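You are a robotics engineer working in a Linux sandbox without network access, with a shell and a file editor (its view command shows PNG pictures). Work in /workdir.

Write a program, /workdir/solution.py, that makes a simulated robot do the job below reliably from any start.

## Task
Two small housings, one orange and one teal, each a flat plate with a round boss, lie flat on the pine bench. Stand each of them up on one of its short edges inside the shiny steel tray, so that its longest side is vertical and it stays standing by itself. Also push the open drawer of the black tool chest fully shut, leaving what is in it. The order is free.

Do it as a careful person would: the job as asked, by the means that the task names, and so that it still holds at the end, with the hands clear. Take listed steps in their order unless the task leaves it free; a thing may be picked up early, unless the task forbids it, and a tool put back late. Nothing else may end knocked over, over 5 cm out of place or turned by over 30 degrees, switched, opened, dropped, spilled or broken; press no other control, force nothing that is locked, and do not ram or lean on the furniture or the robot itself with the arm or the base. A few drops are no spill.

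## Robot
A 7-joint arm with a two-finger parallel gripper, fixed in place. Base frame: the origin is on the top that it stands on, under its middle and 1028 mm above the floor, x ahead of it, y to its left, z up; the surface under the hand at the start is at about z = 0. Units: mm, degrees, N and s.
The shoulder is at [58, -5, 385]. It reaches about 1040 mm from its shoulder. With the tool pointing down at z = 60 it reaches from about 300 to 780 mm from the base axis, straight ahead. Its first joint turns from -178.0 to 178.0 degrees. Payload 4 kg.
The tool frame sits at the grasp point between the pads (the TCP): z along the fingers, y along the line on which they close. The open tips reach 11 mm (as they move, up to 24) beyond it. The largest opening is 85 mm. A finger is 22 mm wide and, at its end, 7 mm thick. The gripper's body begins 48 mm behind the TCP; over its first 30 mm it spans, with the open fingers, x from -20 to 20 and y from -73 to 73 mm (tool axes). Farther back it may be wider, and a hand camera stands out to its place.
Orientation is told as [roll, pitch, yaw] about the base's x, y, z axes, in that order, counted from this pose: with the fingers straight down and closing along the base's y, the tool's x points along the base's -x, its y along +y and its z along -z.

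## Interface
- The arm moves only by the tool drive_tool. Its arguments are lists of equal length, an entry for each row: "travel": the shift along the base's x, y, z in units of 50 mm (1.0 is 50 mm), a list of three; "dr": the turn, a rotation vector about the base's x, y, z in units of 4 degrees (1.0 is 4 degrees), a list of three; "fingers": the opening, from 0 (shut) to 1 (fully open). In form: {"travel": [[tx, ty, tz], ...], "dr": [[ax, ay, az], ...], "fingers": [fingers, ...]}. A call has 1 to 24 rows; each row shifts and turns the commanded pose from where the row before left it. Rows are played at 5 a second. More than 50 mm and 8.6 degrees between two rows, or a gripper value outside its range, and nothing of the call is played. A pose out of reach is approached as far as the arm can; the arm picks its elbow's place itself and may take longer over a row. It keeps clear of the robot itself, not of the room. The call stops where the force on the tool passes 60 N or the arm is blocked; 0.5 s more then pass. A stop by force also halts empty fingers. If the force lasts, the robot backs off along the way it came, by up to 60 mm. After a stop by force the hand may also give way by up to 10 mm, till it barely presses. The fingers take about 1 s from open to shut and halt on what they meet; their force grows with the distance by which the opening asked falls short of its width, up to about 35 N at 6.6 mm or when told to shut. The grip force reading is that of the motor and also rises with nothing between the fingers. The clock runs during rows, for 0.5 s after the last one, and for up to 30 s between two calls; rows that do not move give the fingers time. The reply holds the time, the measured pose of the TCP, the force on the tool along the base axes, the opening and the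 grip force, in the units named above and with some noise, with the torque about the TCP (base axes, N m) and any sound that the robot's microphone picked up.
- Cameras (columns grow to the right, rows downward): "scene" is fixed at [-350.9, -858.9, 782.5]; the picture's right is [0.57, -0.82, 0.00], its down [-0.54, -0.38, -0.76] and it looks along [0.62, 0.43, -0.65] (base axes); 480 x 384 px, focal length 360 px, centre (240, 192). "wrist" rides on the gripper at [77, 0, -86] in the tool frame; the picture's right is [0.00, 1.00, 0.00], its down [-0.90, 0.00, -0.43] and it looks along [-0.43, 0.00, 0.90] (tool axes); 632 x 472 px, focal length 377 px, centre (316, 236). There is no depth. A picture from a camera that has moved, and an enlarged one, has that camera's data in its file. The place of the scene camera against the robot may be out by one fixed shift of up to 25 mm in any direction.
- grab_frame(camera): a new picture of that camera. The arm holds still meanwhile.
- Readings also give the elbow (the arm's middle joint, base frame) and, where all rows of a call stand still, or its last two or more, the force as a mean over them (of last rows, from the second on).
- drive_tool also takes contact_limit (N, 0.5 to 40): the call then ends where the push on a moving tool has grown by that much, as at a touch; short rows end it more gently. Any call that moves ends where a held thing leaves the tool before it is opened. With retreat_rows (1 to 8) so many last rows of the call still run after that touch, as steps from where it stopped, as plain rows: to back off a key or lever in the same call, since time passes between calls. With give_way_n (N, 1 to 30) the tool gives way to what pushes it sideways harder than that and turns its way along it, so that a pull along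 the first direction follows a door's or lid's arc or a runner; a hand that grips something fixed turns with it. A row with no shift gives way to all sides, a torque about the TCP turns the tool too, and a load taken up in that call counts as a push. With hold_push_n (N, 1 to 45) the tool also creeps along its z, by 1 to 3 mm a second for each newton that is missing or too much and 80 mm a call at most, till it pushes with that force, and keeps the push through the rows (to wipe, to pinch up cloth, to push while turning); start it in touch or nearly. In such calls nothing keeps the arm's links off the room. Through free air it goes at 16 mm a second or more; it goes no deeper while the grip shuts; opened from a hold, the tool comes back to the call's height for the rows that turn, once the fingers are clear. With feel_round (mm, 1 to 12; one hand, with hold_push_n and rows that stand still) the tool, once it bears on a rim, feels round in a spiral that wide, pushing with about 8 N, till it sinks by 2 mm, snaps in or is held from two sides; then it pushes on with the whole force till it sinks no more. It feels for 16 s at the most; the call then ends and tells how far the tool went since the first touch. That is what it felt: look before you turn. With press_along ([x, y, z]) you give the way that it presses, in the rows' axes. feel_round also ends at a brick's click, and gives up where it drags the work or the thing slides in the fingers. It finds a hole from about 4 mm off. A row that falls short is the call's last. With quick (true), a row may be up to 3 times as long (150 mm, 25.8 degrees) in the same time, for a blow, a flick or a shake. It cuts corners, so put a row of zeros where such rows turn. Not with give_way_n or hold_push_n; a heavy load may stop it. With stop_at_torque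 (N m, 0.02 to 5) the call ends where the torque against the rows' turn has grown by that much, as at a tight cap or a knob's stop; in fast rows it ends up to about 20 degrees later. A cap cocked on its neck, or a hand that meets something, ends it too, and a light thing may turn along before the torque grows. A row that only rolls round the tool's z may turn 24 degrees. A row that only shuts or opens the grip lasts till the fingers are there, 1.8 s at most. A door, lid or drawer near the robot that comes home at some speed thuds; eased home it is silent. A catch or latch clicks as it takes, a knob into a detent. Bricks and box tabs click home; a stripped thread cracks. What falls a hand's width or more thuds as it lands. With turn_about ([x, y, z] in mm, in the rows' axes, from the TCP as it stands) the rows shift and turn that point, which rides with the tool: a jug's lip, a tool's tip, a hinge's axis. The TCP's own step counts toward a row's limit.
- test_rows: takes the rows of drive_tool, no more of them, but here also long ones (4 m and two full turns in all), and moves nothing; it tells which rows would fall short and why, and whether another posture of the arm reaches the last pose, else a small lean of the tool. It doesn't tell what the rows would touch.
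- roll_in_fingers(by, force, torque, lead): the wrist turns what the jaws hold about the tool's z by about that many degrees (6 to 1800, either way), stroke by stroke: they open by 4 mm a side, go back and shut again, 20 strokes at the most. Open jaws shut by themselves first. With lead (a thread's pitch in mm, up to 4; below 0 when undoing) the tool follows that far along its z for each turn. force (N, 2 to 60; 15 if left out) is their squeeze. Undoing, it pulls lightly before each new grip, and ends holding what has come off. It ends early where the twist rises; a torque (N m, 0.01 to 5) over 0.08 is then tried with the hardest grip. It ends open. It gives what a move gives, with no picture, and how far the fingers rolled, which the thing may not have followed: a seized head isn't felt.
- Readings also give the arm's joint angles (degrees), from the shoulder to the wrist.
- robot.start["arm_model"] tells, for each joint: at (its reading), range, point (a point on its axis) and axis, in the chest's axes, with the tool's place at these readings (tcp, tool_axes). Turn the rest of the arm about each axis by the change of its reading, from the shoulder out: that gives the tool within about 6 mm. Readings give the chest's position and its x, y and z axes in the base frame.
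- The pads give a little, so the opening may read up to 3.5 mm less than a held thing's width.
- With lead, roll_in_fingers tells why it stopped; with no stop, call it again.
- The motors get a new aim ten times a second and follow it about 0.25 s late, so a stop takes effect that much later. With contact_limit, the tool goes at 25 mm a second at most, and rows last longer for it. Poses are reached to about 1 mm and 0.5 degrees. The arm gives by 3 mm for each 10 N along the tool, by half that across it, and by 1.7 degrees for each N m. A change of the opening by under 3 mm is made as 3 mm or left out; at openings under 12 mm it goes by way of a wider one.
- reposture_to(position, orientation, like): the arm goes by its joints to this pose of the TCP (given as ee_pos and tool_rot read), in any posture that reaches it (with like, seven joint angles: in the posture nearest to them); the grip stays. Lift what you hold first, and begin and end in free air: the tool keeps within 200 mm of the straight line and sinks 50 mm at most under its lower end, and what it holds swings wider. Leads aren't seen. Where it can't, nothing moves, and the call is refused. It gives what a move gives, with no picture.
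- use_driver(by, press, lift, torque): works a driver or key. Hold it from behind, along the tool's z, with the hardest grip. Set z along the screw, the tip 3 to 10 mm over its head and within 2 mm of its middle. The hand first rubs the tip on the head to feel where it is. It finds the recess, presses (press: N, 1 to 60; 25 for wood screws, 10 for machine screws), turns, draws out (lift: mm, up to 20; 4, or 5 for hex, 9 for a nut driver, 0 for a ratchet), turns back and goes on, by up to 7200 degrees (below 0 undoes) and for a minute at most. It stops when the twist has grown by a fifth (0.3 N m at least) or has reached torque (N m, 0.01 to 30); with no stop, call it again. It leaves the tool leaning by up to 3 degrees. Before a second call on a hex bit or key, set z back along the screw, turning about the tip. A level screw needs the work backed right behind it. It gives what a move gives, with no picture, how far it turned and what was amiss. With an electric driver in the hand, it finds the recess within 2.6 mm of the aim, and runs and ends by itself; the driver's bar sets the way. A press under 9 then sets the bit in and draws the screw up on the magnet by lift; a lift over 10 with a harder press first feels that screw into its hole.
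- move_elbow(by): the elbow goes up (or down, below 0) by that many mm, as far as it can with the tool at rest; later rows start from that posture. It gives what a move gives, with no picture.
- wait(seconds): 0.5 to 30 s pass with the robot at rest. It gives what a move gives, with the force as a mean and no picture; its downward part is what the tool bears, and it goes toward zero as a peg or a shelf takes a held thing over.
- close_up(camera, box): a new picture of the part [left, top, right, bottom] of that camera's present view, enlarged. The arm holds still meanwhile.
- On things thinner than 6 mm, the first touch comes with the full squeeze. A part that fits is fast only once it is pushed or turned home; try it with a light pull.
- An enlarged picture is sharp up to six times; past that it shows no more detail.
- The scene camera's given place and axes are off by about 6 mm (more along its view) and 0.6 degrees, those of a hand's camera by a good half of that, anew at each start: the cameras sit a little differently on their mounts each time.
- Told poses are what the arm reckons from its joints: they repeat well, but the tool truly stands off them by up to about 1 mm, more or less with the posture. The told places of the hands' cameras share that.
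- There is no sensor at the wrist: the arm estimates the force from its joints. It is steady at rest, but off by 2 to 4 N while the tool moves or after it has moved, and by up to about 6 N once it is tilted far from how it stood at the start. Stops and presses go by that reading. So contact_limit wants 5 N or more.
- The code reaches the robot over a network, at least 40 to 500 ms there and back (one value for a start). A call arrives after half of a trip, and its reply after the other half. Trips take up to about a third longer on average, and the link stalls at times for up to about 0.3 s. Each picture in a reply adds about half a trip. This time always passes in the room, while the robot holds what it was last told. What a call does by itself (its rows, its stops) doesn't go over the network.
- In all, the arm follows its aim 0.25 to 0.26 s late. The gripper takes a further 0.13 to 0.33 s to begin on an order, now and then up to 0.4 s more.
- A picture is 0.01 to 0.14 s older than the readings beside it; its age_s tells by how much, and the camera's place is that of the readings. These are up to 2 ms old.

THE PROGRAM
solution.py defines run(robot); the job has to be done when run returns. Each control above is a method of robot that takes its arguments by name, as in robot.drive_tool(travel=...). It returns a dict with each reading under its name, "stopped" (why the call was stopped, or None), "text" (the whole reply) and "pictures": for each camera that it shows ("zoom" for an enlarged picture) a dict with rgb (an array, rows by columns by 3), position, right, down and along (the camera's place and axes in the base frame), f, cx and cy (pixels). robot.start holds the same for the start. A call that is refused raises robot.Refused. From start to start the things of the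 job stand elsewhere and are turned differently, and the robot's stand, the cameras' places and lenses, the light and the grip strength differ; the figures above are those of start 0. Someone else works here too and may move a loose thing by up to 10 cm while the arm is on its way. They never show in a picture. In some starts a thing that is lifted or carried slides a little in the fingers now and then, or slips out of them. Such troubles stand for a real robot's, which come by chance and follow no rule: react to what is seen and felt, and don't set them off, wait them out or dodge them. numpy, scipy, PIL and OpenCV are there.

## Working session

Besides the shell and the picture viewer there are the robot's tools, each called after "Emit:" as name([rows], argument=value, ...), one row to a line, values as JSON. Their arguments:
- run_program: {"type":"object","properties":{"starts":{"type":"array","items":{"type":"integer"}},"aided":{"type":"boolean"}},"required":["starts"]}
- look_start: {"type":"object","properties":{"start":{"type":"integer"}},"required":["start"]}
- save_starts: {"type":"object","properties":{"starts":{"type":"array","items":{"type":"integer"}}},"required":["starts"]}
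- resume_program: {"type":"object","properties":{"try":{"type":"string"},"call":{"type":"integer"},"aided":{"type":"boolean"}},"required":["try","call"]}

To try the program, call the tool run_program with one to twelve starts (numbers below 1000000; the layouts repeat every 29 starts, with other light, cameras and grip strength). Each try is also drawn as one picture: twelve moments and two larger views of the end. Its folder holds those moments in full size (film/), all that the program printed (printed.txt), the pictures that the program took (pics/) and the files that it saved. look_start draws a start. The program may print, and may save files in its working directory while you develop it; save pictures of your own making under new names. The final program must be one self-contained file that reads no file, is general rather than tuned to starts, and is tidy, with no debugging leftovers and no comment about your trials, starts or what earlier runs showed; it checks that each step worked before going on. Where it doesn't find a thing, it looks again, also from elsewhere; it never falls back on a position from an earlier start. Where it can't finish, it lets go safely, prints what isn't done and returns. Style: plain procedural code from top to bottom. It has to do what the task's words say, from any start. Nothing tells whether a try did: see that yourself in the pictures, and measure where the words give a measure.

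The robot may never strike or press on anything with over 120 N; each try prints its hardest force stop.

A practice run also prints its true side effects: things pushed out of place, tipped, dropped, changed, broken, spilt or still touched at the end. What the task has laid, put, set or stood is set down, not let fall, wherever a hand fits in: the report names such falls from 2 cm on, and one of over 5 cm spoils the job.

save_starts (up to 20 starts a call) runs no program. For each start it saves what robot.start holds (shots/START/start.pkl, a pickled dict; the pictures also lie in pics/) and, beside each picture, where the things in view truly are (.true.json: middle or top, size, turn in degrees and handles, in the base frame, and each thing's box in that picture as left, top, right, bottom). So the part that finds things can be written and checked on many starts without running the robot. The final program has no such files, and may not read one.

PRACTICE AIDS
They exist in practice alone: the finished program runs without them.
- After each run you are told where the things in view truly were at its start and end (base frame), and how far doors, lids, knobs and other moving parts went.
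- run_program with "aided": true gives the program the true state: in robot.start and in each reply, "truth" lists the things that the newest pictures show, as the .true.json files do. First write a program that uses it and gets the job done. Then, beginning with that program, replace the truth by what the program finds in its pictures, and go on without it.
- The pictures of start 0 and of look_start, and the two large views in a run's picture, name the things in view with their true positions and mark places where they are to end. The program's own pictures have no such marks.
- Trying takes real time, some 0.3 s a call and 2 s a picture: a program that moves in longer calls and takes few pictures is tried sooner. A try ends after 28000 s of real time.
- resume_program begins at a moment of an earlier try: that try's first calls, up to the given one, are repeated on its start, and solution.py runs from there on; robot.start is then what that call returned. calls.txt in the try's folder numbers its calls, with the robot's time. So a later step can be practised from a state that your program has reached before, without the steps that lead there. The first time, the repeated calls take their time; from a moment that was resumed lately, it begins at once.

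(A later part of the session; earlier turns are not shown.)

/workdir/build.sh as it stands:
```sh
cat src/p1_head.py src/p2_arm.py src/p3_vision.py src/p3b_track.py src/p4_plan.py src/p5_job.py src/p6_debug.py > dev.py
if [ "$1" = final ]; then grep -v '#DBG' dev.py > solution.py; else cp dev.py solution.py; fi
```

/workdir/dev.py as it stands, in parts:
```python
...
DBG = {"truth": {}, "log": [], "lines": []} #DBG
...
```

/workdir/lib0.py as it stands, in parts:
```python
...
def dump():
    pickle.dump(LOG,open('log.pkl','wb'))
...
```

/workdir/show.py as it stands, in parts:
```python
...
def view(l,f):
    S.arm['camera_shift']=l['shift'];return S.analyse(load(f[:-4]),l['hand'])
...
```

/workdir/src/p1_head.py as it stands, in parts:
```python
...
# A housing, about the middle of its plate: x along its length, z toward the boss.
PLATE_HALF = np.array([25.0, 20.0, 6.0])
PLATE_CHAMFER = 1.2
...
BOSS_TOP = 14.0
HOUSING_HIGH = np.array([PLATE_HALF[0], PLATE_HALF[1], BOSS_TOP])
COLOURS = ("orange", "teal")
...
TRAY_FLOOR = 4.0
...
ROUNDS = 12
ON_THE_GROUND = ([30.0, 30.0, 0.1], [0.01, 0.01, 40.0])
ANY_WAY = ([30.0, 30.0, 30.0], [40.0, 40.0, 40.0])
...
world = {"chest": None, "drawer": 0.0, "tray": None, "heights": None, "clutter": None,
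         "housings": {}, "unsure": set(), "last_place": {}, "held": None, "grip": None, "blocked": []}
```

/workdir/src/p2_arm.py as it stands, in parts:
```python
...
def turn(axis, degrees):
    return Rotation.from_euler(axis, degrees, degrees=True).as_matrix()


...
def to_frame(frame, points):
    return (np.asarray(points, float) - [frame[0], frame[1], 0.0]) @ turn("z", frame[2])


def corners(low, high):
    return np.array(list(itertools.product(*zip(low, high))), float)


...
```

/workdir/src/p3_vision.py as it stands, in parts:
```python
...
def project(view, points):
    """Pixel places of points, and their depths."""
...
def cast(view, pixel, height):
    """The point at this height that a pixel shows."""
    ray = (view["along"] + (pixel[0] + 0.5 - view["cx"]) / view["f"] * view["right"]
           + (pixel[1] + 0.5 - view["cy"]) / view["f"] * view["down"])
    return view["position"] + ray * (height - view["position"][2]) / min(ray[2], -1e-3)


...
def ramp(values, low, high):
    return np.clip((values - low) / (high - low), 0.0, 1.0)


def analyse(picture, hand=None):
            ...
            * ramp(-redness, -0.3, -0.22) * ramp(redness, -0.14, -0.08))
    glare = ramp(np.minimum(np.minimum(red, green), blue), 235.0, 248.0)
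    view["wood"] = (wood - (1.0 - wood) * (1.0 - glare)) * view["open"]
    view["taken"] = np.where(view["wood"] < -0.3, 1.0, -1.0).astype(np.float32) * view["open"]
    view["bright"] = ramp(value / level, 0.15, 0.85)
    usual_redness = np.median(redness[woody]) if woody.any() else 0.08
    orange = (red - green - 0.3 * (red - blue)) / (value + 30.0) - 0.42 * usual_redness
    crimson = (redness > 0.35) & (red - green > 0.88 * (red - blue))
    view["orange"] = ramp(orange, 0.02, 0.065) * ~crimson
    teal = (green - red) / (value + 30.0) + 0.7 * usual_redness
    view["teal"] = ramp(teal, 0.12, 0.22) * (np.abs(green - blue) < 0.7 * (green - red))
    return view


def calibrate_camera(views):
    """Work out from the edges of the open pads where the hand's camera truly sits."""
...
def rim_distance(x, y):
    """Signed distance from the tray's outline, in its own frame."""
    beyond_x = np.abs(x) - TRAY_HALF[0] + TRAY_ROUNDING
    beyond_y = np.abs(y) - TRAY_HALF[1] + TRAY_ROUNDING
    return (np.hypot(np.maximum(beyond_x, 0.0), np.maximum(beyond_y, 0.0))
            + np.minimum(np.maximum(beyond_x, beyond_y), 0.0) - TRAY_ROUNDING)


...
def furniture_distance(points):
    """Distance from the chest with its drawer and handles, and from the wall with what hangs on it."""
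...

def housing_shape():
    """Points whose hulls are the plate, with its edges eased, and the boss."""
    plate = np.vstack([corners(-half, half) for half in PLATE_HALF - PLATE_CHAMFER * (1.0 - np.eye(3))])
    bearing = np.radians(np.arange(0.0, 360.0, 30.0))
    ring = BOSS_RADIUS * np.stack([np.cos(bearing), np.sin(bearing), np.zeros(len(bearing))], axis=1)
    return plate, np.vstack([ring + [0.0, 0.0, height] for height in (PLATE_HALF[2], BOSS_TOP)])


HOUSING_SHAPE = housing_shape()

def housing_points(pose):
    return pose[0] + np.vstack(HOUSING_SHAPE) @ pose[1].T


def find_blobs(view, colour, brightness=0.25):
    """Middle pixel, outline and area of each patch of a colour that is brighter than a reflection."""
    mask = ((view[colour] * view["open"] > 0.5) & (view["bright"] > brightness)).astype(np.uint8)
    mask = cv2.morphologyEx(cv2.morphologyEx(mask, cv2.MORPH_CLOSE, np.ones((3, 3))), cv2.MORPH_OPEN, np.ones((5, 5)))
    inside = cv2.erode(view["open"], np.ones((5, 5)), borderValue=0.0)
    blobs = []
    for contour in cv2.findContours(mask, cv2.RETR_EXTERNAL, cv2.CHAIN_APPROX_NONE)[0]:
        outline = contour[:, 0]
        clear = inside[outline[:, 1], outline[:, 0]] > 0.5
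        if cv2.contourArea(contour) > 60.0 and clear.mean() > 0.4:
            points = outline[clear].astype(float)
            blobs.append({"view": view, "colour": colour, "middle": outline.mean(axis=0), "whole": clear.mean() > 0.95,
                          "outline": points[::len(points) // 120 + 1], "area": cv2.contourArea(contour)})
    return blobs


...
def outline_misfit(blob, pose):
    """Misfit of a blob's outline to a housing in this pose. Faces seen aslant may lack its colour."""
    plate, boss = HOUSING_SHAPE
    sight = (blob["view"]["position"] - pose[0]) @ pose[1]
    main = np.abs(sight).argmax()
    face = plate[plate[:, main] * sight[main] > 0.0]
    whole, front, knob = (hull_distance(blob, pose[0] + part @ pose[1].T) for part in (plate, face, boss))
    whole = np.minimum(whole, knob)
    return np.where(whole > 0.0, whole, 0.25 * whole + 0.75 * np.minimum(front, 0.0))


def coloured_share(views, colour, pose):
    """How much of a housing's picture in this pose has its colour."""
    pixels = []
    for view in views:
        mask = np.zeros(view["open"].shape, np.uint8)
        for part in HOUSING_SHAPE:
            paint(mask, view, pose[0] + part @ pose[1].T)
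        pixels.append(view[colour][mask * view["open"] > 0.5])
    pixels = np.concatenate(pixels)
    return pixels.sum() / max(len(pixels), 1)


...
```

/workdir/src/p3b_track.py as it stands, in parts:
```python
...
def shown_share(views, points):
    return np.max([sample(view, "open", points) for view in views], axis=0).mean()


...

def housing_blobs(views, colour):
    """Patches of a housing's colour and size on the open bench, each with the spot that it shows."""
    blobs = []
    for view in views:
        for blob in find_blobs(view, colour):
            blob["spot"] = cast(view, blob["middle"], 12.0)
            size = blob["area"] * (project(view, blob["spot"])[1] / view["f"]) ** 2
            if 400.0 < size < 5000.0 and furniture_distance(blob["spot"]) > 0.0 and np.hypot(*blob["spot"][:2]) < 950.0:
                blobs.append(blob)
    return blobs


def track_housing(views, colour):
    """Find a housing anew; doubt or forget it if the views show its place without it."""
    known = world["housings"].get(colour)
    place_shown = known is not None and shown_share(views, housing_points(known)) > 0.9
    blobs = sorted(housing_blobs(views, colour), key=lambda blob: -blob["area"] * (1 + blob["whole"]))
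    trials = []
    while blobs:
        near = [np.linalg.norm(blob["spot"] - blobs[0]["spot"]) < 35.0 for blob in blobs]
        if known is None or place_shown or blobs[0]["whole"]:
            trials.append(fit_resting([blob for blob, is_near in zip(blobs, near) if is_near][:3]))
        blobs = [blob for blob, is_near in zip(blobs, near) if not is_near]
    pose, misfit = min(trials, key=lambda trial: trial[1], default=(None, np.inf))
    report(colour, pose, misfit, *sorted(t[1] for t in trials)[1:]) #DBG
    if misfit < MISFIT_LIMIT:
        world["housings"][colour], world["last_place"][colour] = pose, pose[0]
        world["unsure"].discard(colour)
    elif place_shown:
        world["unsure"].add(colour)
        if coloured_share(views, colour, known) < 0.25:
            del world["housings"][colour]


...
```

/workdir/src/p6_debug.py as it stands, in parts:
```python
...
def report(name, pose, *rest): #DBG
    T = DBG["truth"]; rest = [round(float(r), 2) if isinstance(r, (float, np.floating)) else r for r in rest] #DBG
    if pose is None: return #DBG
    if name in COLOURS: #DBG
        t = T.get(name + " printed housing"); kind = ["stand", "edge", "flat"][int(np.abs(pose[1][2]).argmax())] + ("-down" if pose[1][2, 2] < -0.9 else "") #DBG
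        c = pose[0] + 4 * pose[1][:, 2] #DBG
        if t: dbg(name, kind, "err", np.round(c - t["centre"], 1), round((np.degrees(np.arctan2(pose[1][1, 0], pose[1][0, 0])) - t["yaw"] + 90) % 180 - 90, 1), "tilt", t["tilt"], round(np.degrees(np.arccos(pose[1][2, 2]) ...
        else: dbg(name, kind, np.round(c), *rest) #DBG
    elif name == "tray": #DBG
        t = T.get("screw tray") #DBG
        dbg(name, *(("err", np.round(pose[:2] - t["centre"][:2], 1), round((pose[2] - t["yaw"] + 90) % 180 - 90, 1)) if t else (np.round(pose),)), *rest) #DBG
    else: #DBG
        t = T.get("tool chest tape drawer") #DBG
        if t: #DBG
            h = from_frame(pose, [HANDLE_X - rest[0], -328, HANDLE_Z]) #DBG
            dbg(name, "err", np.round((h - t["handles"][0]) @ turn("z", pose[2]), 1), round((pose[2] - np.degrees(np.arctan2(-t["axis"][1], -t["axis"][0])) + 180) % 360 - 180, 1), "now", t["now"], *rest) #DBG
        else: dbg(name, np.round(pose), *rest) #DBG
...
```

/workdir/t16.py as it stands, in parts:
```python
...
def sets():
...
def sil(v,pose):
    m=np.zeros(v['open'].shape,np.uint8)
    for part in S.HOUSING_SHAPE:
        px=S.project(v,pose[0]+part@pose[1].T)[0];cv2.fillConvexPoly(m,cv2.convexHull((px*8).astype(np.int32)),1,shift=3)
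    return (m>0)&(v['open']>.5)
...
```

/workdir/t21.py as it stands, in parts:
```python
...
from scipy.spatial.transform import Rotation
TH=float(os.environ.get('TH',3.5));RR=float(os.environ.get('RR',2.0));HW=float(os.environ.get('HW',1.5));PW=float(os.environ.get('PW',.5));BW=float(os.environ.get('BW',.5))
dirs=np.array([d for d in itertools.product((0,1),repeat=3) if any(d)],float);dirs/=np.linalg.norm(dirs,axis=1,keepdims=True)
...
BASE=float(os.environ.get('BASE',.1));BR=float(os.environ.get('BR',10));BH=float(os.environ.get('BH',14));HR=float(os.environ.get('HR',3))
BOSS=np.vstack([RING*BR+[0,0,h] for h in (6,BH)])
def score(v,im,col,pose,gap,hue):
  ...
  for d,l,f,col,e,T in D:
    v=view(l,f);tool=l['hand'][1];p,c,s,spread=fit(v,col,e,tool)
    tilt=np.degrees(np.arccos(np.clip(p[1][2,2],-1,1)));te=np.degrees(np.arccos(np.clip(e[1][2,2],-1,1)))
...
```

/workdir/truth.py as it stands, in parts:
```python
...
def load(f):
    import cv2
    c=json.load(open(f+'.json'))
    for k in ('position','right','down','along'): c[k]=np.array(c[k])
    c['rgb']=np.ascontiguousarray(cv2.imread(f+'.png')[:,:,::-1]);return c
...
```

```bash
cd /workdir && python3 - <<'E'
def sub(f,a,b):
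    s=open(f).read();assert s.count(a)==1,(f,a,s.count(a));open(f,'w').write(s.replace(a,b))
def cut(f,a,b,new):
    s=open(f).read();i=s.index(a);j=s.index(b,i) if b else len(s);open(f,'w').write(s[:i]+new+s[j:])
H,A,V,T,P,J=['src/'+n for n in ('p1_head.py','p2_arm.py','p3_vision.py','p3b_track.py','p4_plan.py','p5_job.py')]
cut(H,'PLATE_HALF = ','HOUSING_HIGH','''PLATE_HALF = np.array([25.0, 20.0, 7.0])
PLATE_ROUNDING = 2.8
BOSS_RADIUS = 11.0
BOSS_TOP = 13.0
HOLE_RADIUS = 3.3
''')
cut(V,'def housing_shape','def housing_points','''def ring(radius, height):
    bearing = np.radians(np.arange(0.0, 360.0, 18.0))
    return np.column_stack([radius * np.cos(bearing), radius * np.sin(bearing), np.full(len(bearing), height)])


def rounded_plate():
    outward = corners([0, 0, 0], [1, 1, 1])[1:]
    corner = PLATE_HALF + PLATE_ROUNDING * (outward / np.linalg.norm(outward, axis=1, keepdims=True) - 1.0)
    return np.vstack([corner * signs for signs in corners([-1, -1, -1], [1, 1, 1])])


PLATE = rounded_plate()
BOSS = np.vstack([ring(BOSS_RADIUS, PLATE_HALF[2]), ring(BOSS_RADIUS, BOSS_TOP)])
HOLE = ring(HOLE_RADIUS, BOSS_TOP)


''')
sub(V,'np.vstack(HOUSING_SHAPE)','np.vstack([PLATE, BOSS])')
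sub(V,'''    plate, boss = HOUSING_SHAPE
''','')
sub(V,'face = plate[plate[:, main]','face = PLATE[PLATE[:, main]')
sub(V,'(plate, face, boss))','(PLATE, face, BOSS))')
sub(V,'for part in HOUSING_SHAPE:','for part in (PLATE, BOSS):')
sub('src/p6_debug.py','pose[0] + 4 *','pose[0] + 3 *')
s=open('t21.py').read()
s=s.replace("'RR',2.0","'RR',2.8").replace("'BR',10","'BR',11").replace("'BH',14","'BH',13").replace("'HR',3)","'HR',3.3)").replace("for h in (6,BH)","for h in (7,BH)").replace("4*p[1]","3*p[1]").replace("4*e[1]","3*e[1]")
s=s.replace("    v=view(l,f);tool=l['hand'][1];p,c","    if d<'013': e=(e[0]+e[1][:,2],e[1])\n    v=view(l,f);tool=l['hand'][1];p,c")
open('t21.py','w').write(s)
s=open('t16.py').read().replace('S.HOUSING_SHAPE','(S.PLATE,S.BOSS)');open('t16.py','w').write(s)
E
sh build.sh; TH=2.4 python3 t21.py & python3 t19.py > v/t19.txt; wait; cat v/t19.txt
```

```text
010_start4 326 orange 125 c [ 0.1 -0.4  5.2  3. ] err [-2.8 -0.8  3.2] dtilt -2.9 true slide 1.2 0 s 0.66 0.1
010_start4 347 orange 125 c [ 0.1 -0.7  6.1  2.9] err [-2.9 -0.5  4.4] dtilt -3.0 true slide 0.8 0 s 0.69 0.3
010_start4 368 orange 125 c [ 0.5 -0.3  6.1  3. ] err [-3.2 -0.4  4.6] dtilt -3.0 true slide 0.6 0 s 0.69 0.5
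011_start16 286 orange -140 c [ -3.7   0.2  -0.1 -10.3] err [-2.2  0.1 -2.7] dtilt 10.4 true slide 0.4 0 s 1.04 2.4
011_start16 399 orange -55 c [-0.7  0.2  2.5  3.6] err [-1.5  0.3  1.6] dtilt -3.5 true slide 0.5 0 s 0.73 24.7
011_start4 231 teal 125 c [ 1.  -0.1  5.   2.2] err [-2.3  0.3  4.2] dtilt 2.2 true slide 0.6 0 s 1.06 0.2
012_start0 217 orange -135 c [-8.  -0.   3.1  8.3] err [-6.   0.3 -9.4] dtilt 6.8 true slide 8.4 1 s 0.48 8.5
012_start16 349 teal 125 c [-0.3  0.5  3.4  2.5] err [-1.4  0.1  2.9] dtilt 2.5 true slide 1.2 0 s 1.19 0.4
012_start2 233 teal 135 c [-4.6  0.2 13.7 -8.8] err [-10.2   1.3   9.8] dtilt 8.8 true slide 1.6 0 s 0.69 1.2
012_start6 259 teal 125 c [0.7 0.1 4.7 2.7] err [-2.3  0.4  3. ] dtilt 2.5 true slide 1.2 0 s 1.19 0.2
103 [[ 0.5  1.3 10.4]
 [ 1.6  2.8 14.2]] 0.4
TRUE 177
('teal', '006_start31', 0, 0, 0, 3, 3, 1.05)
('orange', '008_start58', 0, 180, 0, 3, 3, 0.73)
('teal', '008_start60', 0, 0, 0, 3, 3, 1.04)
('orange', '008_start65', 0, 0, 0, 2, 2, 1.03)
('teal', '011_start16', 0, 0, 0, 2, 2, 1.41)
('teal', '011_start2', 0, 0, 0, 3, 3, 1.41)
('orange', '011_start26', 0, 180, 0, 3, 3, 1.02)
('orange', '012_start0', 167, 0, 0, 2, 2, 1.22)
('orange', '012_start0', 250, 90, 90, 2, 2, 1.16)
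('orange', '012_start0', 257, 90, 90, 1, 1, 2.61)
('orange', '012_start0', 319, 90, 90, 2, 2, 1.29)
('teal', '012_start0', 319, 90, 90, 2, 2, 1.88)
('orange', '012_start0', 326, 90, 90, 2, 2, 1.89)
('orange', '012_start0', 340, 90, 90, 3, 3, 3.36)
('teal', '012_start16', 0, 0, 0, 2, 2, 1.41)
('orange', '012_start16', 280, 90, 90, 2, 2, 1.54)
('teal', '012_start17', 207, 90, 90, 2, 2, 1.44)
('teal', '012_start2', 0, 0, 0, 3, 3, 1.37)
FALSE 80
('orange', '011_start16', 373, 180, -1, 2, 2, 0.43)
('orange', '011_start16', 365, 180, -1, 1, 1, 0.5)
('teal', '011_start16', 365, 0, -1, 2, 1, 0.62)
('orange', '010_start17', 0, 90, -1, 2, 0, 1.91)
('orange', '012_start2', 76, 90, -1, 1, 0, 2.05)
('orange', '008_start60', 0, 90, -1, 2, 1, 2.16)
('orange', '008_start31', 0, 90, -1, 2, 1, 2.33)
('orange', '008_start65', 0, 90, -1, 1, 1, 2.37)
('orange', '011_start2', 0, 90, -1, 2, 1, 2.43)
('orange', '006_start7', 0, 90, -1, 1, 0, 2.53)
('orange', '012_start2', 0, 90, -1, 2, 1, 2.54)
('orange', '008_start65', 0, 90, -1, 1, 0, 2.57)
```

```bash
cd /workdir && python3 show.py tray 012_start0 217,248,250,317,319,326 012_start16 280 012_start17 205,207
```

```text
(no output)
```

View /workdir/v/a.png

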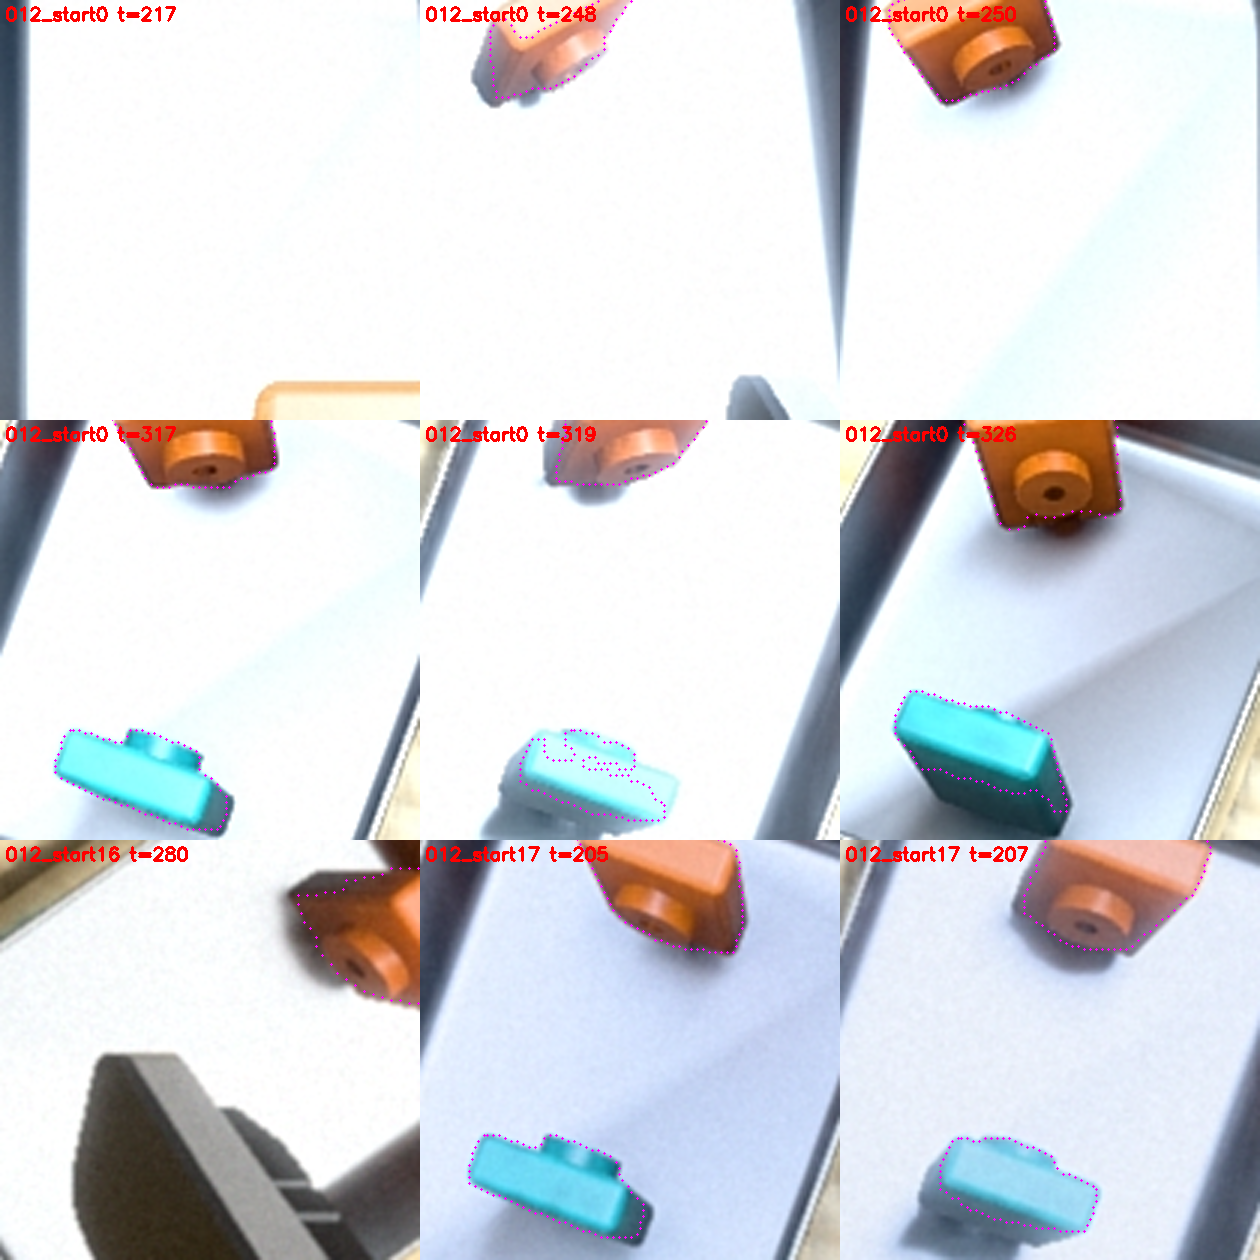

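```bash
cd /workdir && python3 - <<'E'
def sub(f,a,b):
    s=open(f).read();assert s.count(a)==1,(f,a,s.count(a));open(f,'w').write(s.replace(a,b))
def cut(f,a,b,new):
    s=open(f).read();i=s.index(a);j=s.index(b,i) if b else len(s);open(f,'w').write(s[:i]+new+s[j:])
H,A,V,T,P,J=['src/'+n for n in ('p1_head.py','p2_arm.py','p3_vision.py','p3b_track.py','p4_plan.py','p5_job.py')]
cut(V,'    view["orange"] = ','    return view','''    teal = (green - red) / (value + 30.0) + 0.7 * usual_redness
    view["orange"] = ramp(orange, 0.0, 0.07) * ~crimson
    view["teal"] = ramp(teal, 0.1, 0.22) * (np.abs(green - blue) < 0.8 * (green - red))
    view["layers"] = {colour: np.dstack([red, green, blue, view[colour], view["open"]]).astype(np.float32)
                      for colour in COLOURS}
''')
cut(V,'def find_blobs',None,'''def find_blobs(view, colour):
    """Middle pixel, outline and area of each patch of a colour that is brighter than a reflection."""
    mask = ((view[colour] * view["open"] > 0.6) & (view["bright"] > 0.15)).astype(np.uint8)
    mask = cv2.morphologyEx(cv2.morphologyEx(mask, cv2.MORPH_CLOSE, np.ones((3, 3))), cv2.MORPH_OPEN, np.ones((5, 5)))
    inside = cv2.erode(view["open"], np.ones((5, 5)), borderValue=0.0)
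    blobs = []
    for contour in cv2.findContours(mask, cv2.RETR_EXTERNAL, cv2.CHAIN_APPROX_NONE)[0]:
        outline = contour[:, 0]
        clear = inside[outline[:, 1], outline[:, 0]] > 0.5
        if cv2.contourArea(contour) > 60.0 and clear.mean() > 0.4:
            points = outline[clear].astype(float)
            blobs.append({"view": view, "middle": outline.mean(axis=0), "whole": clear.mean() > 0.95,
                          "outline": points[::len(points) // 60 + 1], "area": cv2.contourArea(contour)})
    return blobs


def hull_sides(view, pose, part):
    """First corner, run and outward normal of each side of the picture of a housing's part."""
    pixels = project(view, pose[0] + part @ pose[1].T)[0]
    hull = pixels[cv2.convexHull(pixels.astype(np.float32), returnPoints=False)[:, 0]]
    runs = np.roll(hull, -1, axis=0) - hull
    return hull, runs, runs[:, ::-1] * [1.0, -1.0] / (np.linalg.norm(runs, axis=1, keepdims=True) + 1e-9)


def pixels_outside(pixels, sides):
    hull, _, normals = sides
    return (pixels @ normals.T - (hull * normals).sum(axis=1)).max(axis=1)


def pixels_along(sides, count):
    """Evenly spread pixels on a hull's rim, and the outward normals there."""
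    hull, runs, normals = sides
    ends = np.cumsum(np.r_[0.0, np.linalg.norm(runs, axis=1) + 1e-9])
    places = np.interp((np.arange(count) + 0.5) / count * ends[-1], ends, np.arange(len(ends)))
    side = places.astype(int)
    return hull[side] + runs[side] * (places - side)[:, None], normals[side]


def moved(pose, change):
    """A pose after a shift and a turn about its middle, given as six numbers."""
    return pose[0] + change[:3], Rotation.from_rotvec(change[3:], degrees=True).as_matrix() @ pose[1]


def outline_misfit(blobs, pose):
    """How many pixels the blobs' outlines lie off a housing's; a patch that is too small counts less."""
    outside = np.concatenate([np.minimum(*(pixels_outside(blob["outline"], hull_sides(blob["view"], pose, part))
                                           for part in (PLATE, BOSS))) for blob in blobs])
    return np.where(outside > 0.0, outside, 0.5 * outside)


def fit_outline(blobs, pose, freedom):
    """The pose that best explains the outlines; it may change by the rows of freedom."""
    def residuals(steps):
        errors = outline_misfit(blobs, moved(pose, steps @ freedom))
        return np.r_[np.sign(errors) * np.sqrt(np.log1p(errors**2)), steps / 30.0]

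    steps = optimize.least_squares(residuals, np.zeros(len(freedom)), x_scale=10.0, max_nfev=20, ftol=1e-3).x
    return moved(pose, steps @ freedom)


def rim_match(view, colour, pose, gap):
    """How sharply a picture shows a housing's edges in this pose, and what share of its rim it shows."""
    plate, boss, hole = (hull_sides(view, pose, part) for part in (PLATE, BOSS, HOLE))
    pixels, normals = (np.vstack(part) for part in
                       zip(pixels_along(plate, 100), pixels_along(boss, 30), pixels_along(hole, 20)))
    probes = pixels + np.array([-gap - 2.0, -gap, gap, gap + 2.0])[:, None, None] * normals
    deep, inner, outer, far = cv2.remap(view["layers"][colour], probes.astype(np.float32), None, cv2.INTER_LINEAR)
    edge = np.sqrt(np.linalg.norm((inner - outer)[:, :3], axis=1) / 100.0 + 0.01)
    rim = np.clip(1.5 * (deep - far)[:, 3], 0.0, 1.0)
    sight = view["position"] - pose[0]
    facing = ramp(sight @ pose[1][:, 2] / np.linalg.norm(sight), 0.2, 0.4)
    weights = np.r_[rim[:100] + 0.1 * deep[:100, 3], np.maximum(rim, 0.5 * facing * deep[:, 3])[100:130],
                    1.5 * facing * (far[:, 3] * (outer[:, 1] > inner[:, 1]))[130:]]
    sharpness = (weights @ edge + 0.3 * gap * (inner - outer)[:130, 3].sum()) / 100.0
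    bare = np.r_[pixels_outside(pixels[:100], boss), pixels_outside(pixels[100:130], plate)] > 1.0
    shown = bare & (far[:130, 4] > 0.5)
    return sharpness, np.array([rim[:130][shown].sum(), shown.sum()])


def fit_rim(views, colour, starts, freedom):
    """The pose near one of the starts whose edges show best, and the share of its rim that shows."""
    def blur(steps, start, gap):
        pose = moved(start, steps @ freedom)
        return 1e-4 * steps @ steps - sum(rim_match(view, colour, pose, gap)[0] for view in views)

    fits = []
    for start in starts:
        steps = np.zeros(len(freedom))
        for gap in (2.5, 1.0):
            simplex = steps + 0.6 * gap * np.eye(len(steps) + 1, len(steps), -1)
            fit = optimize.minimize(blur, steps, (start, gap), "Nelder-Mead",
                                    options={"initial_simplex": simplex, "xatol": 0.1, "fatol": 2e-3})
            steps = fit.x
        fits.append((fit.fun, moved(start, steps @ freedom)))
    pose = min(fits, key=lambda fit: fit[0])[1]
    matched, shown = sum(rim_match(view, colour, pose, 1.0)[1] for view in views)
    return pose, matched / max(shown, 40.0)


def floor_height(point):
    if world["tray"] is not None and rim_distance(*to_frame(world["tray"], point)[:2]) < 0.0:
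        return TRAY_FLOOR
    return 0.0


def fit_resting(blobs, colour):
    """Likeliest pose of a housing at rest, and how sure that is; unlikely poses count for less."""
    views = [blob["view"] for blob in blobs]
    trials = []
    for rest, rarity in ((np.eye(3), 0.0), (turn("x", 180), 0.03), (turn("x", 90), 0.12), (turn("y", 90), 0.12)):
        height = -housing_points((np.zeros(3), rest))[:, 2].min()
        floor = floor_height(cast(views[0], blobs[0]["middle"], height))
        middle = np.mean([cast(blob["view"], blob["middle"], floor + height) for blob in blobs], axis=0)
        poses = [(middle, turn("z", yaw) @ rest) for yaw in range(0, 180 if rest[2, 2] ** 2 > 0.5 else 360, 15)]
        poses.sort(key=lambda pose: np.abs(outline_misfit(blobs, pose)).mean())
        poses = [fit_outline(blobs, pose, ON_THE_GROUND) for pose in poses[:2]]
        pose, share = fit_rim(views, colour, poses, ON_THE_GROUND)
        trials.append((pose, share - rarity * (floor == 0.0)))
    DBG["trials"] = [round(float(t[1]), 2) for t in trials] #DBG
    if 0.4 < max(share for _, share in trials) < 0.8 and sum(blob["whole"] for blob in blobs) > 1:
        pose, share = fit_rim(views, colour, [fit_outline(blobs, pose, ANY_WAY) for pose, _ in trials], ANY_WAY)
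        trials += [(pose, share - 0.2)] * int(housing_points(pose)[:, 2].min() > -5.0)
        DBG["trials"].append(round(float(share) - .2, 2)) #DBG
    return max(trials, key=lambda trial: trial[1])
''')
cut(H,'ON_THE_GROUND =','HOVER =','''ANY_WAY = np.diag([1.0, 1.0, 1.0, 2.0, 2.0, 2.0])
ON_THE_GROUND = ANY_WAY[[0, 1, 5]]
''')
E
sh build.sh; cat > t19.py <<'E'
from t16 import *
import t16
rows=[];t0=time.time()
part=int(sys.argv[1])
for k,(d,t,V,T) in enumerate(sets()):
    if k%2!=part or (d.endswith('010_start4') and t>300): continue
    for col in S.COLOURS:
        blobs=sorted(S.housing_blobs(V,col),key=lambda b:-b['area']*(1+b['whole']))
        while blobs:
            near=[np.linalg.norm(b['spot']-blobs[0]['spot'])<35 for b in blobs];G=[b for b,n in zip(blobs,near) if n][:3];blobs=[b for b,n in zip(blobs,near) if not n]
            pose,m=S.fit_resting(G,col);true=bool(T.get(col)) and np.linalg.norm((pose[0]-T[col]['centre'])[:2])<25
            tilt=round(np.degrees(np.arccos(np.clip(pose[1][2,2],-1,1))))
            e=np.linalg.norm(pose[0]+3*pose[1][:,2]-T[col]['centre']) if true else 0
            rows.append((bool(true),col,d[5:],t,tilt,T[col]['tilt'] if true else -1,len(G),int(sum(b['whole'] for b in G)),round(float(e),1),S.DBG['trials'],round(float(m),2)))
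pickle.dump(rows,open(f'v/rows{part}.pkl','wb'));print((time.time()-t0)/len(rows))
E
cat > t19b.py <<'E'
import pickle,numpy as np
rows=sum((pickle.load(open(f'v/rows{p}.pkl','rb')) for p in (0,1)),[])
X=[r for r in rows if r[0]];print('TRUE',len(X),np.percentile([r[-1] for r in X],[0,5,25,50]),'err',np.percentile([r[-3] for r in X if r[3]],[50,90,100]))
for r in X:
    if r[-1]<.8 or abs(r[4]-r[5])>5 or r[-3]>5: print(*r[1:])
print('FALSE',sum(not r[0] for r in rows))
for r in sorted([r for r in rows if not r[0]],key=lambda r:-r[-1])[:12]: print(*r[1:])
E
python3 t19.py 0 & python3 t19.py 1; wait; python3 t19b.py
```

```text
0.6563415058015838
0.6695182268856136
TRUE 172 [0.44  0.672 0.98  1.   ] err [ 1.35  4.73 27.1 ]
orange 008_start75 0 0 0 2 2 5.6 [1.0, 0.97, 0.59, 0.54] 1.0
orange 008_start82 0 180 0 3 3 4.3 [0.91, 0.97, 0.47, 0.29] 0.97
orange 012_start0 244 180 90 2 2 27.1 [0.43, 0.47, 0.4, 0.38, 0.28] 0.47
orange 012_start0 340 180 90 3 3 26.7 [0.41, 0.45, 0.33, 0.38, 0.28] 0.45
teal 012_start16 176 0 0 1 0 8.4 [0.85, 0.82, 0.13, -0.02] 0.85
orange 012_start16 280 180 90 3 3 24.1 [0.45, 0.47, 0.38, 0.46, 0.22] 0.47
orange 012_start16 387 90 90 2 2 0.2 [0.4, 0.4, 0.52, 0.78, 0.6] 0.78
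orange 012_start17 207 180 90 3 3 26.2 [0.45, 0.53, 0.38, 0.27, 0.45] 0.53
orange 008_start80 0 0 0 2 1 5.4 [1.0, 0.97, 0.48, 0.36] 1.0
teal 008_start80 0 0 0 3 3 6.2 [1.0, 0.97, 0.84, 0.75] 1.0
orange 010_start17 136 180 90 3 3 24.5 [0.48, 0.54, 0.41, 0.43, 0.36] 0.54
orange 010_start17 151 180 90 3 3 26.1 [0.43, 0.51, 0.35, 0.42, 0.39] 0.51
orange 011_start26 0 180 0 3 3 5.2 [0.87, 0.93, 0.39, 0.25] 0.93
orange 012_start0 250 180 90 3 3 26.7 [0.41, 0.44, 0.32, 0.38, 0.36] 0.44
orange 012_start0 319 180 90 3 3 26.5 [0.47, 0.5, 0.38, 0.33, 0.41] 0.5
orange 012_start0 334 180 90 2 2 22.5 [0.43, 0.47, 0.47, 0.39, 0.37] 0.47
FALSE 86
orange 011_start16 365 0 -1 1 1 0.0 [1.0, 0.97, 0.36, 0.22] 1.0
teal 011_start16 365 0 -1 2 1 0.0 [1.0, 0.97, 0.23, 0.36] 1.0
orange 011_start16 373 0 -1 2 2 0.0 [0.98, 0.97, 0.22, 0.17] 0.98
orange 010_start17 0 90 -1 2 0 0.0 [0.51, 0.55, 0.43, 0.6] 0.6
teal 010_start1 0 0 -1 1 0 0.0 [0.57, 0.34, 0.27, 0.15] 0.57
orange 008_start65 0 0 -1 1 0 0.0 [0.56, 0.29, 0.35, 0.37] 0.56
orange 008_start65 0 0 -1 1 1 0.0 [0.55, 0.46, 0.31, 0.31] 0.55
orange 012_start2 76 0 -1 1 0 0.0 [0.55, 0.45, 0.38, 0.09] 0.55
orange 006_start7 0 90 -1 1 0 0.0 [0.53, 0.47, 0.53, 0.34] 0.53
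orange 012_start0 326 180 -1 2 2 0.0 [0.51, 0.52, 0.44, 0.49, 0.43] 0.52
orange 012_start0 0 90 -1 2 2 0.0 [0.29, 0.28, 0.37, 0.52, 0.47] 0.52
orange 012_start0 257 180 -1 1 1 0.0 [0.51, 0.51, 0.36, 0.48] 0.51
```

```bash
cd /workdir && python3 - <<'E'
def sub(f,a,b):
    s=open(f).read();assert s.count(a)==1,(f,a,s.count(a));open(f,'w').write(s.replace(a,b))
def cut(f,a,b,new):
    s=open(f).read();i=s.index(a);j=s.index(b,i) if b else len(s);open(f,'w').write(s[:i]+new+s[j:])
H,A,V,T,P,J=['src/'+n for n in ('p1_head.py','p2_arm.py','p3_vision.py','p3b_track.py','p4_plan.py','p5_job.py')]
cut(V,'def find_blobs','def hull_sides','''def find_blobs(view, colour):
    """Middle pixel and area of each patch of a colour that is brighter than a reflection."""
    mask = ((view[colour] * view["open"] > 0.6) & (view["bright"] > 0.2)).astype(np.uint8)
    mask = cv2.morphologyEx(cv2.morphologyEx(mask, cv2.MORPH_CLOSE, np.ones((3, 3))), cv2.MORPH_OPEN, np.ones((5, 5)))
    _, _, stats, middles = cv2.connectedComponentsWithStats(mask)
    return zip(middles[1:], stats[1:, cv2.CC_STAT_AREA])


''')
cut(V,'def outline_misfit','def rim_match','''def rough_poses(views, colour, poses, shifts, count):
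    """The few of these poses, each at the best of the shifts, whose rims enclose the colour best."""
    trials = []
    for pose in poses:
        scores = 0.0
        for view in views:
            pixels, normals = pixels_along(hull_sides(view, pose, PLATE), 60)
            middles = project(view, pose[0] + shifts)[0] - project(view, pose[0])[0]
            for gap in (-5.0, -2.0, 2.0, 5.0):
                probes = (middles[:, None] + pixels + gap * normals).astype(np.float32)
                scores -= np.sign(gap) * cv2.remap(view[colour], probes, None, cv2.INTER_LINEAR).sum(axis=1)
        trials.append((scores.max(), (pose[0] + shifts[scores.argmax()], pose[1])))
    return [pose for _, pose in sorted(trials, key=lambda trial: -trial[0])[:count]]


''')
cut(V,'def fit_resting',None,'''def fit_resting(views, colour, pixel):
    """Likeliest pose of a housing that the first view shows at this pixel, and how sure that is."""
    def starts(rest, count):
        height = -housing_points((np.zeros(3), rest))[:, 2].min()
        middle = cast(views[0], pixel, height + floor_height(cast(views[0], pixel, height)))
        poses = [(middle, turn("z", yaw) @ rest) for yaw in range(0, 180 if rest[2, 2] ** 2 > 0.99 else 360, 12)]
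        return rough_poses(views, colour, poses, GROUND_SHIFTS, count)

    trials = []
    for axis, angle, rarity in FACE_RESTS:
        pose, share = fit_rim(views, colour, starts(turn(axis, angle), 2), ON_THE_GROUND)
        trials.append((pose, share - rarity * (floor_height(pose[0]) == 0.0)))
    DBG["trials"] = [round(float(t[1]), 2) for t in trials] #DBG
    if 0.5 < max(share for _, share in trials) < 0.8 and len(views) > 1:
        leaning = [starts(turn(axis, angle), 1)[0] for axis in "xy" for angle in (20, 45, 70, 110, 135, 160)]
        pose, share = fit_rim(views, colour, rough_poses(views, colour, leaning, np.zeros((1, 3)), 4), ANY_WAY)
        if housing_points(pose)[:, 2].min() > -5.0:
            trials.append((pose, share - 0.2))
        DBG["trials"].append(round(float(share) - .2, 2)) #DBG
    return max(trials, key=lambda trial: trial[1])
''')
sub(H,'''ON_THE_GROUND = ANY_WAY[[0, 1, 5]]
''','''ON_THE_GROUND = ANY_WAY[[0, 1, 5]]
GROUND_SHIFTS = np.array(list(itertools.product(np.arange(-27.5, 28.0, 2.5), np.arange(-27.5, 28.0, 2.5), [0.0])))
FACE_RESTS = (("x", 0.0, 0.0), ("x", 180.0, 0.0), ("x", 90.0, 0.12), ("y", 90.0, 0.12))
''')
sub(V,'''    """The pose near one of the starts whose edges show best, and the share of its rim that shows."""''','''    """The pose near one of the starts whose edges show best, their sharpness and the rim's share."""''')
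sub(V,'''    pose = min(fits, key=lambda fit: fit[0])[1]
''','''    least_blur, pose = min(fits, key=lambda fit: fit[0])
''')
sub(V,'return pose, matched / max(shown, 40.0)','return pose, matched / max(shown, 40.0) * (1.0 - 0.1 * least_blur / len(views)) / 1.1')
cut(T,'def housing_blobs','def track_housing','''def housing_sightings(views, colour):
    """For each spot on the open bench with a patch of a housing's colour and size: views and pixel."""
    patches = []
    for view in views:
        for pixel, area in find_blobs(view, colour):
            spot = cast(view, pixel, 15.0)
            size = area * (project(view, spot)[1] / view["f"]) ** 2
            if 400.0 < size < 7000.0 and furniture_distance(spot) > 0.0 and np.hypot(*spot[:2]) < 950.0:
                patches.append((area, spot, view, pixel))
    patches.sort(key=lambda patch: -patch[0])
    sightings = []
    while patches:
        _, spot, _, pixel = patches[0]
        near = [np.linalg.norm(patch[1] - spot) < 35.0 for patch in patches]
        seers = {id(patch[2]): patch[2] for patch, is_near in zip(patches, near) if is_near}
        sightings.append((list(seers.values())[:3], pixel))
        patches = [patch for patch, is_near in zip(patches, near) if not is_near]
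    return sightings


''')
sub(V,'view["orange"] = ramp(orange, 0.0, 0.07) * ~crimson','view["orange"] = (ramp(orange, 0.0, 0.07) * ~crimson).astype(np.float32)')
s=open('t19.py').read();i=s.index("        blobs=sorted");j=s.index("true=bool")
s=s[:i]+"        for G,px in S.housing_sightings(V,col):\n            pose,m=S.fit_resting(G,col,px);"+s[j:]
s=s.replace("int(sum(b['whole'] for b in G))","round(float(S.shown_share(G,S.housing_points(pose))),1)")
open('t19.py','w').write(s)
E
sh build.sh;python3 t19.py 0 & python3 t19.py 1; wait; python3 t19b.py
```

```text
0.936811595916748
0.9313800847088849
TRUE 180 [0.62  0.759 1.    1.03 ] err [1.25 3.5  8.4 ]
teal 008_start60 0 180 0 3 1.0 3.4 [1.01, 1.02, 0.39, 0.43] 1.02
orange 008_start75 0 0 0 2 1.0 5.6 [1.05, 1.02, 0.57, 0.59] 1.05
orange 008_start82 0 180 0 3 1.0 4.3 [0.93, 1.0, 0.44, 0.28] 1.0
orange 012_start0 244 90 90 2 1.0 1.0 [0.42, 0.46, 0.46, 0.73, 0.35] 0.73
orange 012_start0 257 90 90 1 1.0 0.9 [0.5, 0.49, 0.56, 0.73] 0.73
orange 012_start0 326 90 90 2 1.0 0.8 [0.49, 0.5, 0.47, 0.63, 0.35] 0.63
orange 012_start0 340 90 90 2 1.0 1.0 [0.42, 0.46, 0.46, 0.64, 0.41] 0.64
teal 012_start16 176 0 0 1 0.2 8.4 [0.8, 0.78, 0.49, 0.6] 0.8
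orange 012_start16 387 90 90 2 1.0 0.2 [0.4, 0.41, 0.5, 0.79, 0.44] 0.79
orange 012_start2 252 90 90 1 1.0 6.0 [0.3, 0.32, 0.73, 0.44] 0.73
orange 008_start80 0 0 0 2 1.0 5.4 [1.03, 1.01, 0.4, 0.32] 1.03
teal 008_start80 0 0 0 3 1.0 6.2 [1.08, 1.03, 0.86, 0.77] 1.08
teal 010_start17 136 180 0 1 0.3 4.0 [0.65, 0.68, -0.04, 0.0] 0.68
orange 011_start26 0 180 0 3 1.0 5.2 [0.88, 0.96, 0.36, 0.3] 0.96
orange 011_start26 196 90 90 1 1.0 5.7 [0.29, 0.29, 0.62, 0.3] 0.62
orange 012_start0 250 90 90 2 1.0 0.7 [0.4, 0.45, 0.46, 0.68, 0.4] 0.68
orange 012_start0 319 90 90 2 1.0 4.1 [0.33, 0.42, 0.35, 0.74, 0.46] 0.74
orange 012_start0 334 90 90 2 1.0 0.8 [0.42, 0.46, 0.5, 0.76, 0.34] 0.76
FALSE 80
teal 011_start16 365 0 -1 2 1.0 0.0 [1.01, 0.98, 0.21, 0.35] 1.01
orange 011_start16 365 180 -1 1 1.0 0.0 [0.98, 1.0, 0.26, 0.29] 1.0
orange 011_start16 373 180 -1 2 1.0 0.0 [0.97, 0.99, 0.36, 0.27] 0.99
orange 008_start65 0 90 -1 1 0.4 0.0 [0.23, 0.26, 0.81, 0.8] 0.81
teal 010_start1 0 0 -1 1 0.7 0.0 [0.71, 0.47, 0.25, 0.53] 0.71
orange 012_start2 76 0 -1 1 0.6 0.0 [0.6, 0.57, 0.33, 0.2] 0.6
orange 010_start17 0 180 -1 2 0.8 0.0 [0.5, 0.6, 0.42, 0.56, 0.29] 0.6
orange 011_start2 130 180 -1 1 1.0 0.0 [0.53, 0.53, 0.33, 0.3] 0.53
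orange 006_start7 0 90 -1 1 0.9 0.0 [0.31, 0.25, 0.51, 0.31] 0.51
orange 008_start31 0 90 -1 2 1.0 0.0 [0.25, 0.25, 0.42, 0.47] 0.47
orange 008_start60 0 90 -1 2 1.0 0.0 [0.31, 0.32, 0.47, 0.43] 0.47
orange 011_start2 0 90 -1 2 1.0 0.0 [0.22, 0.21, 0.42, 0.47] 0.47
```

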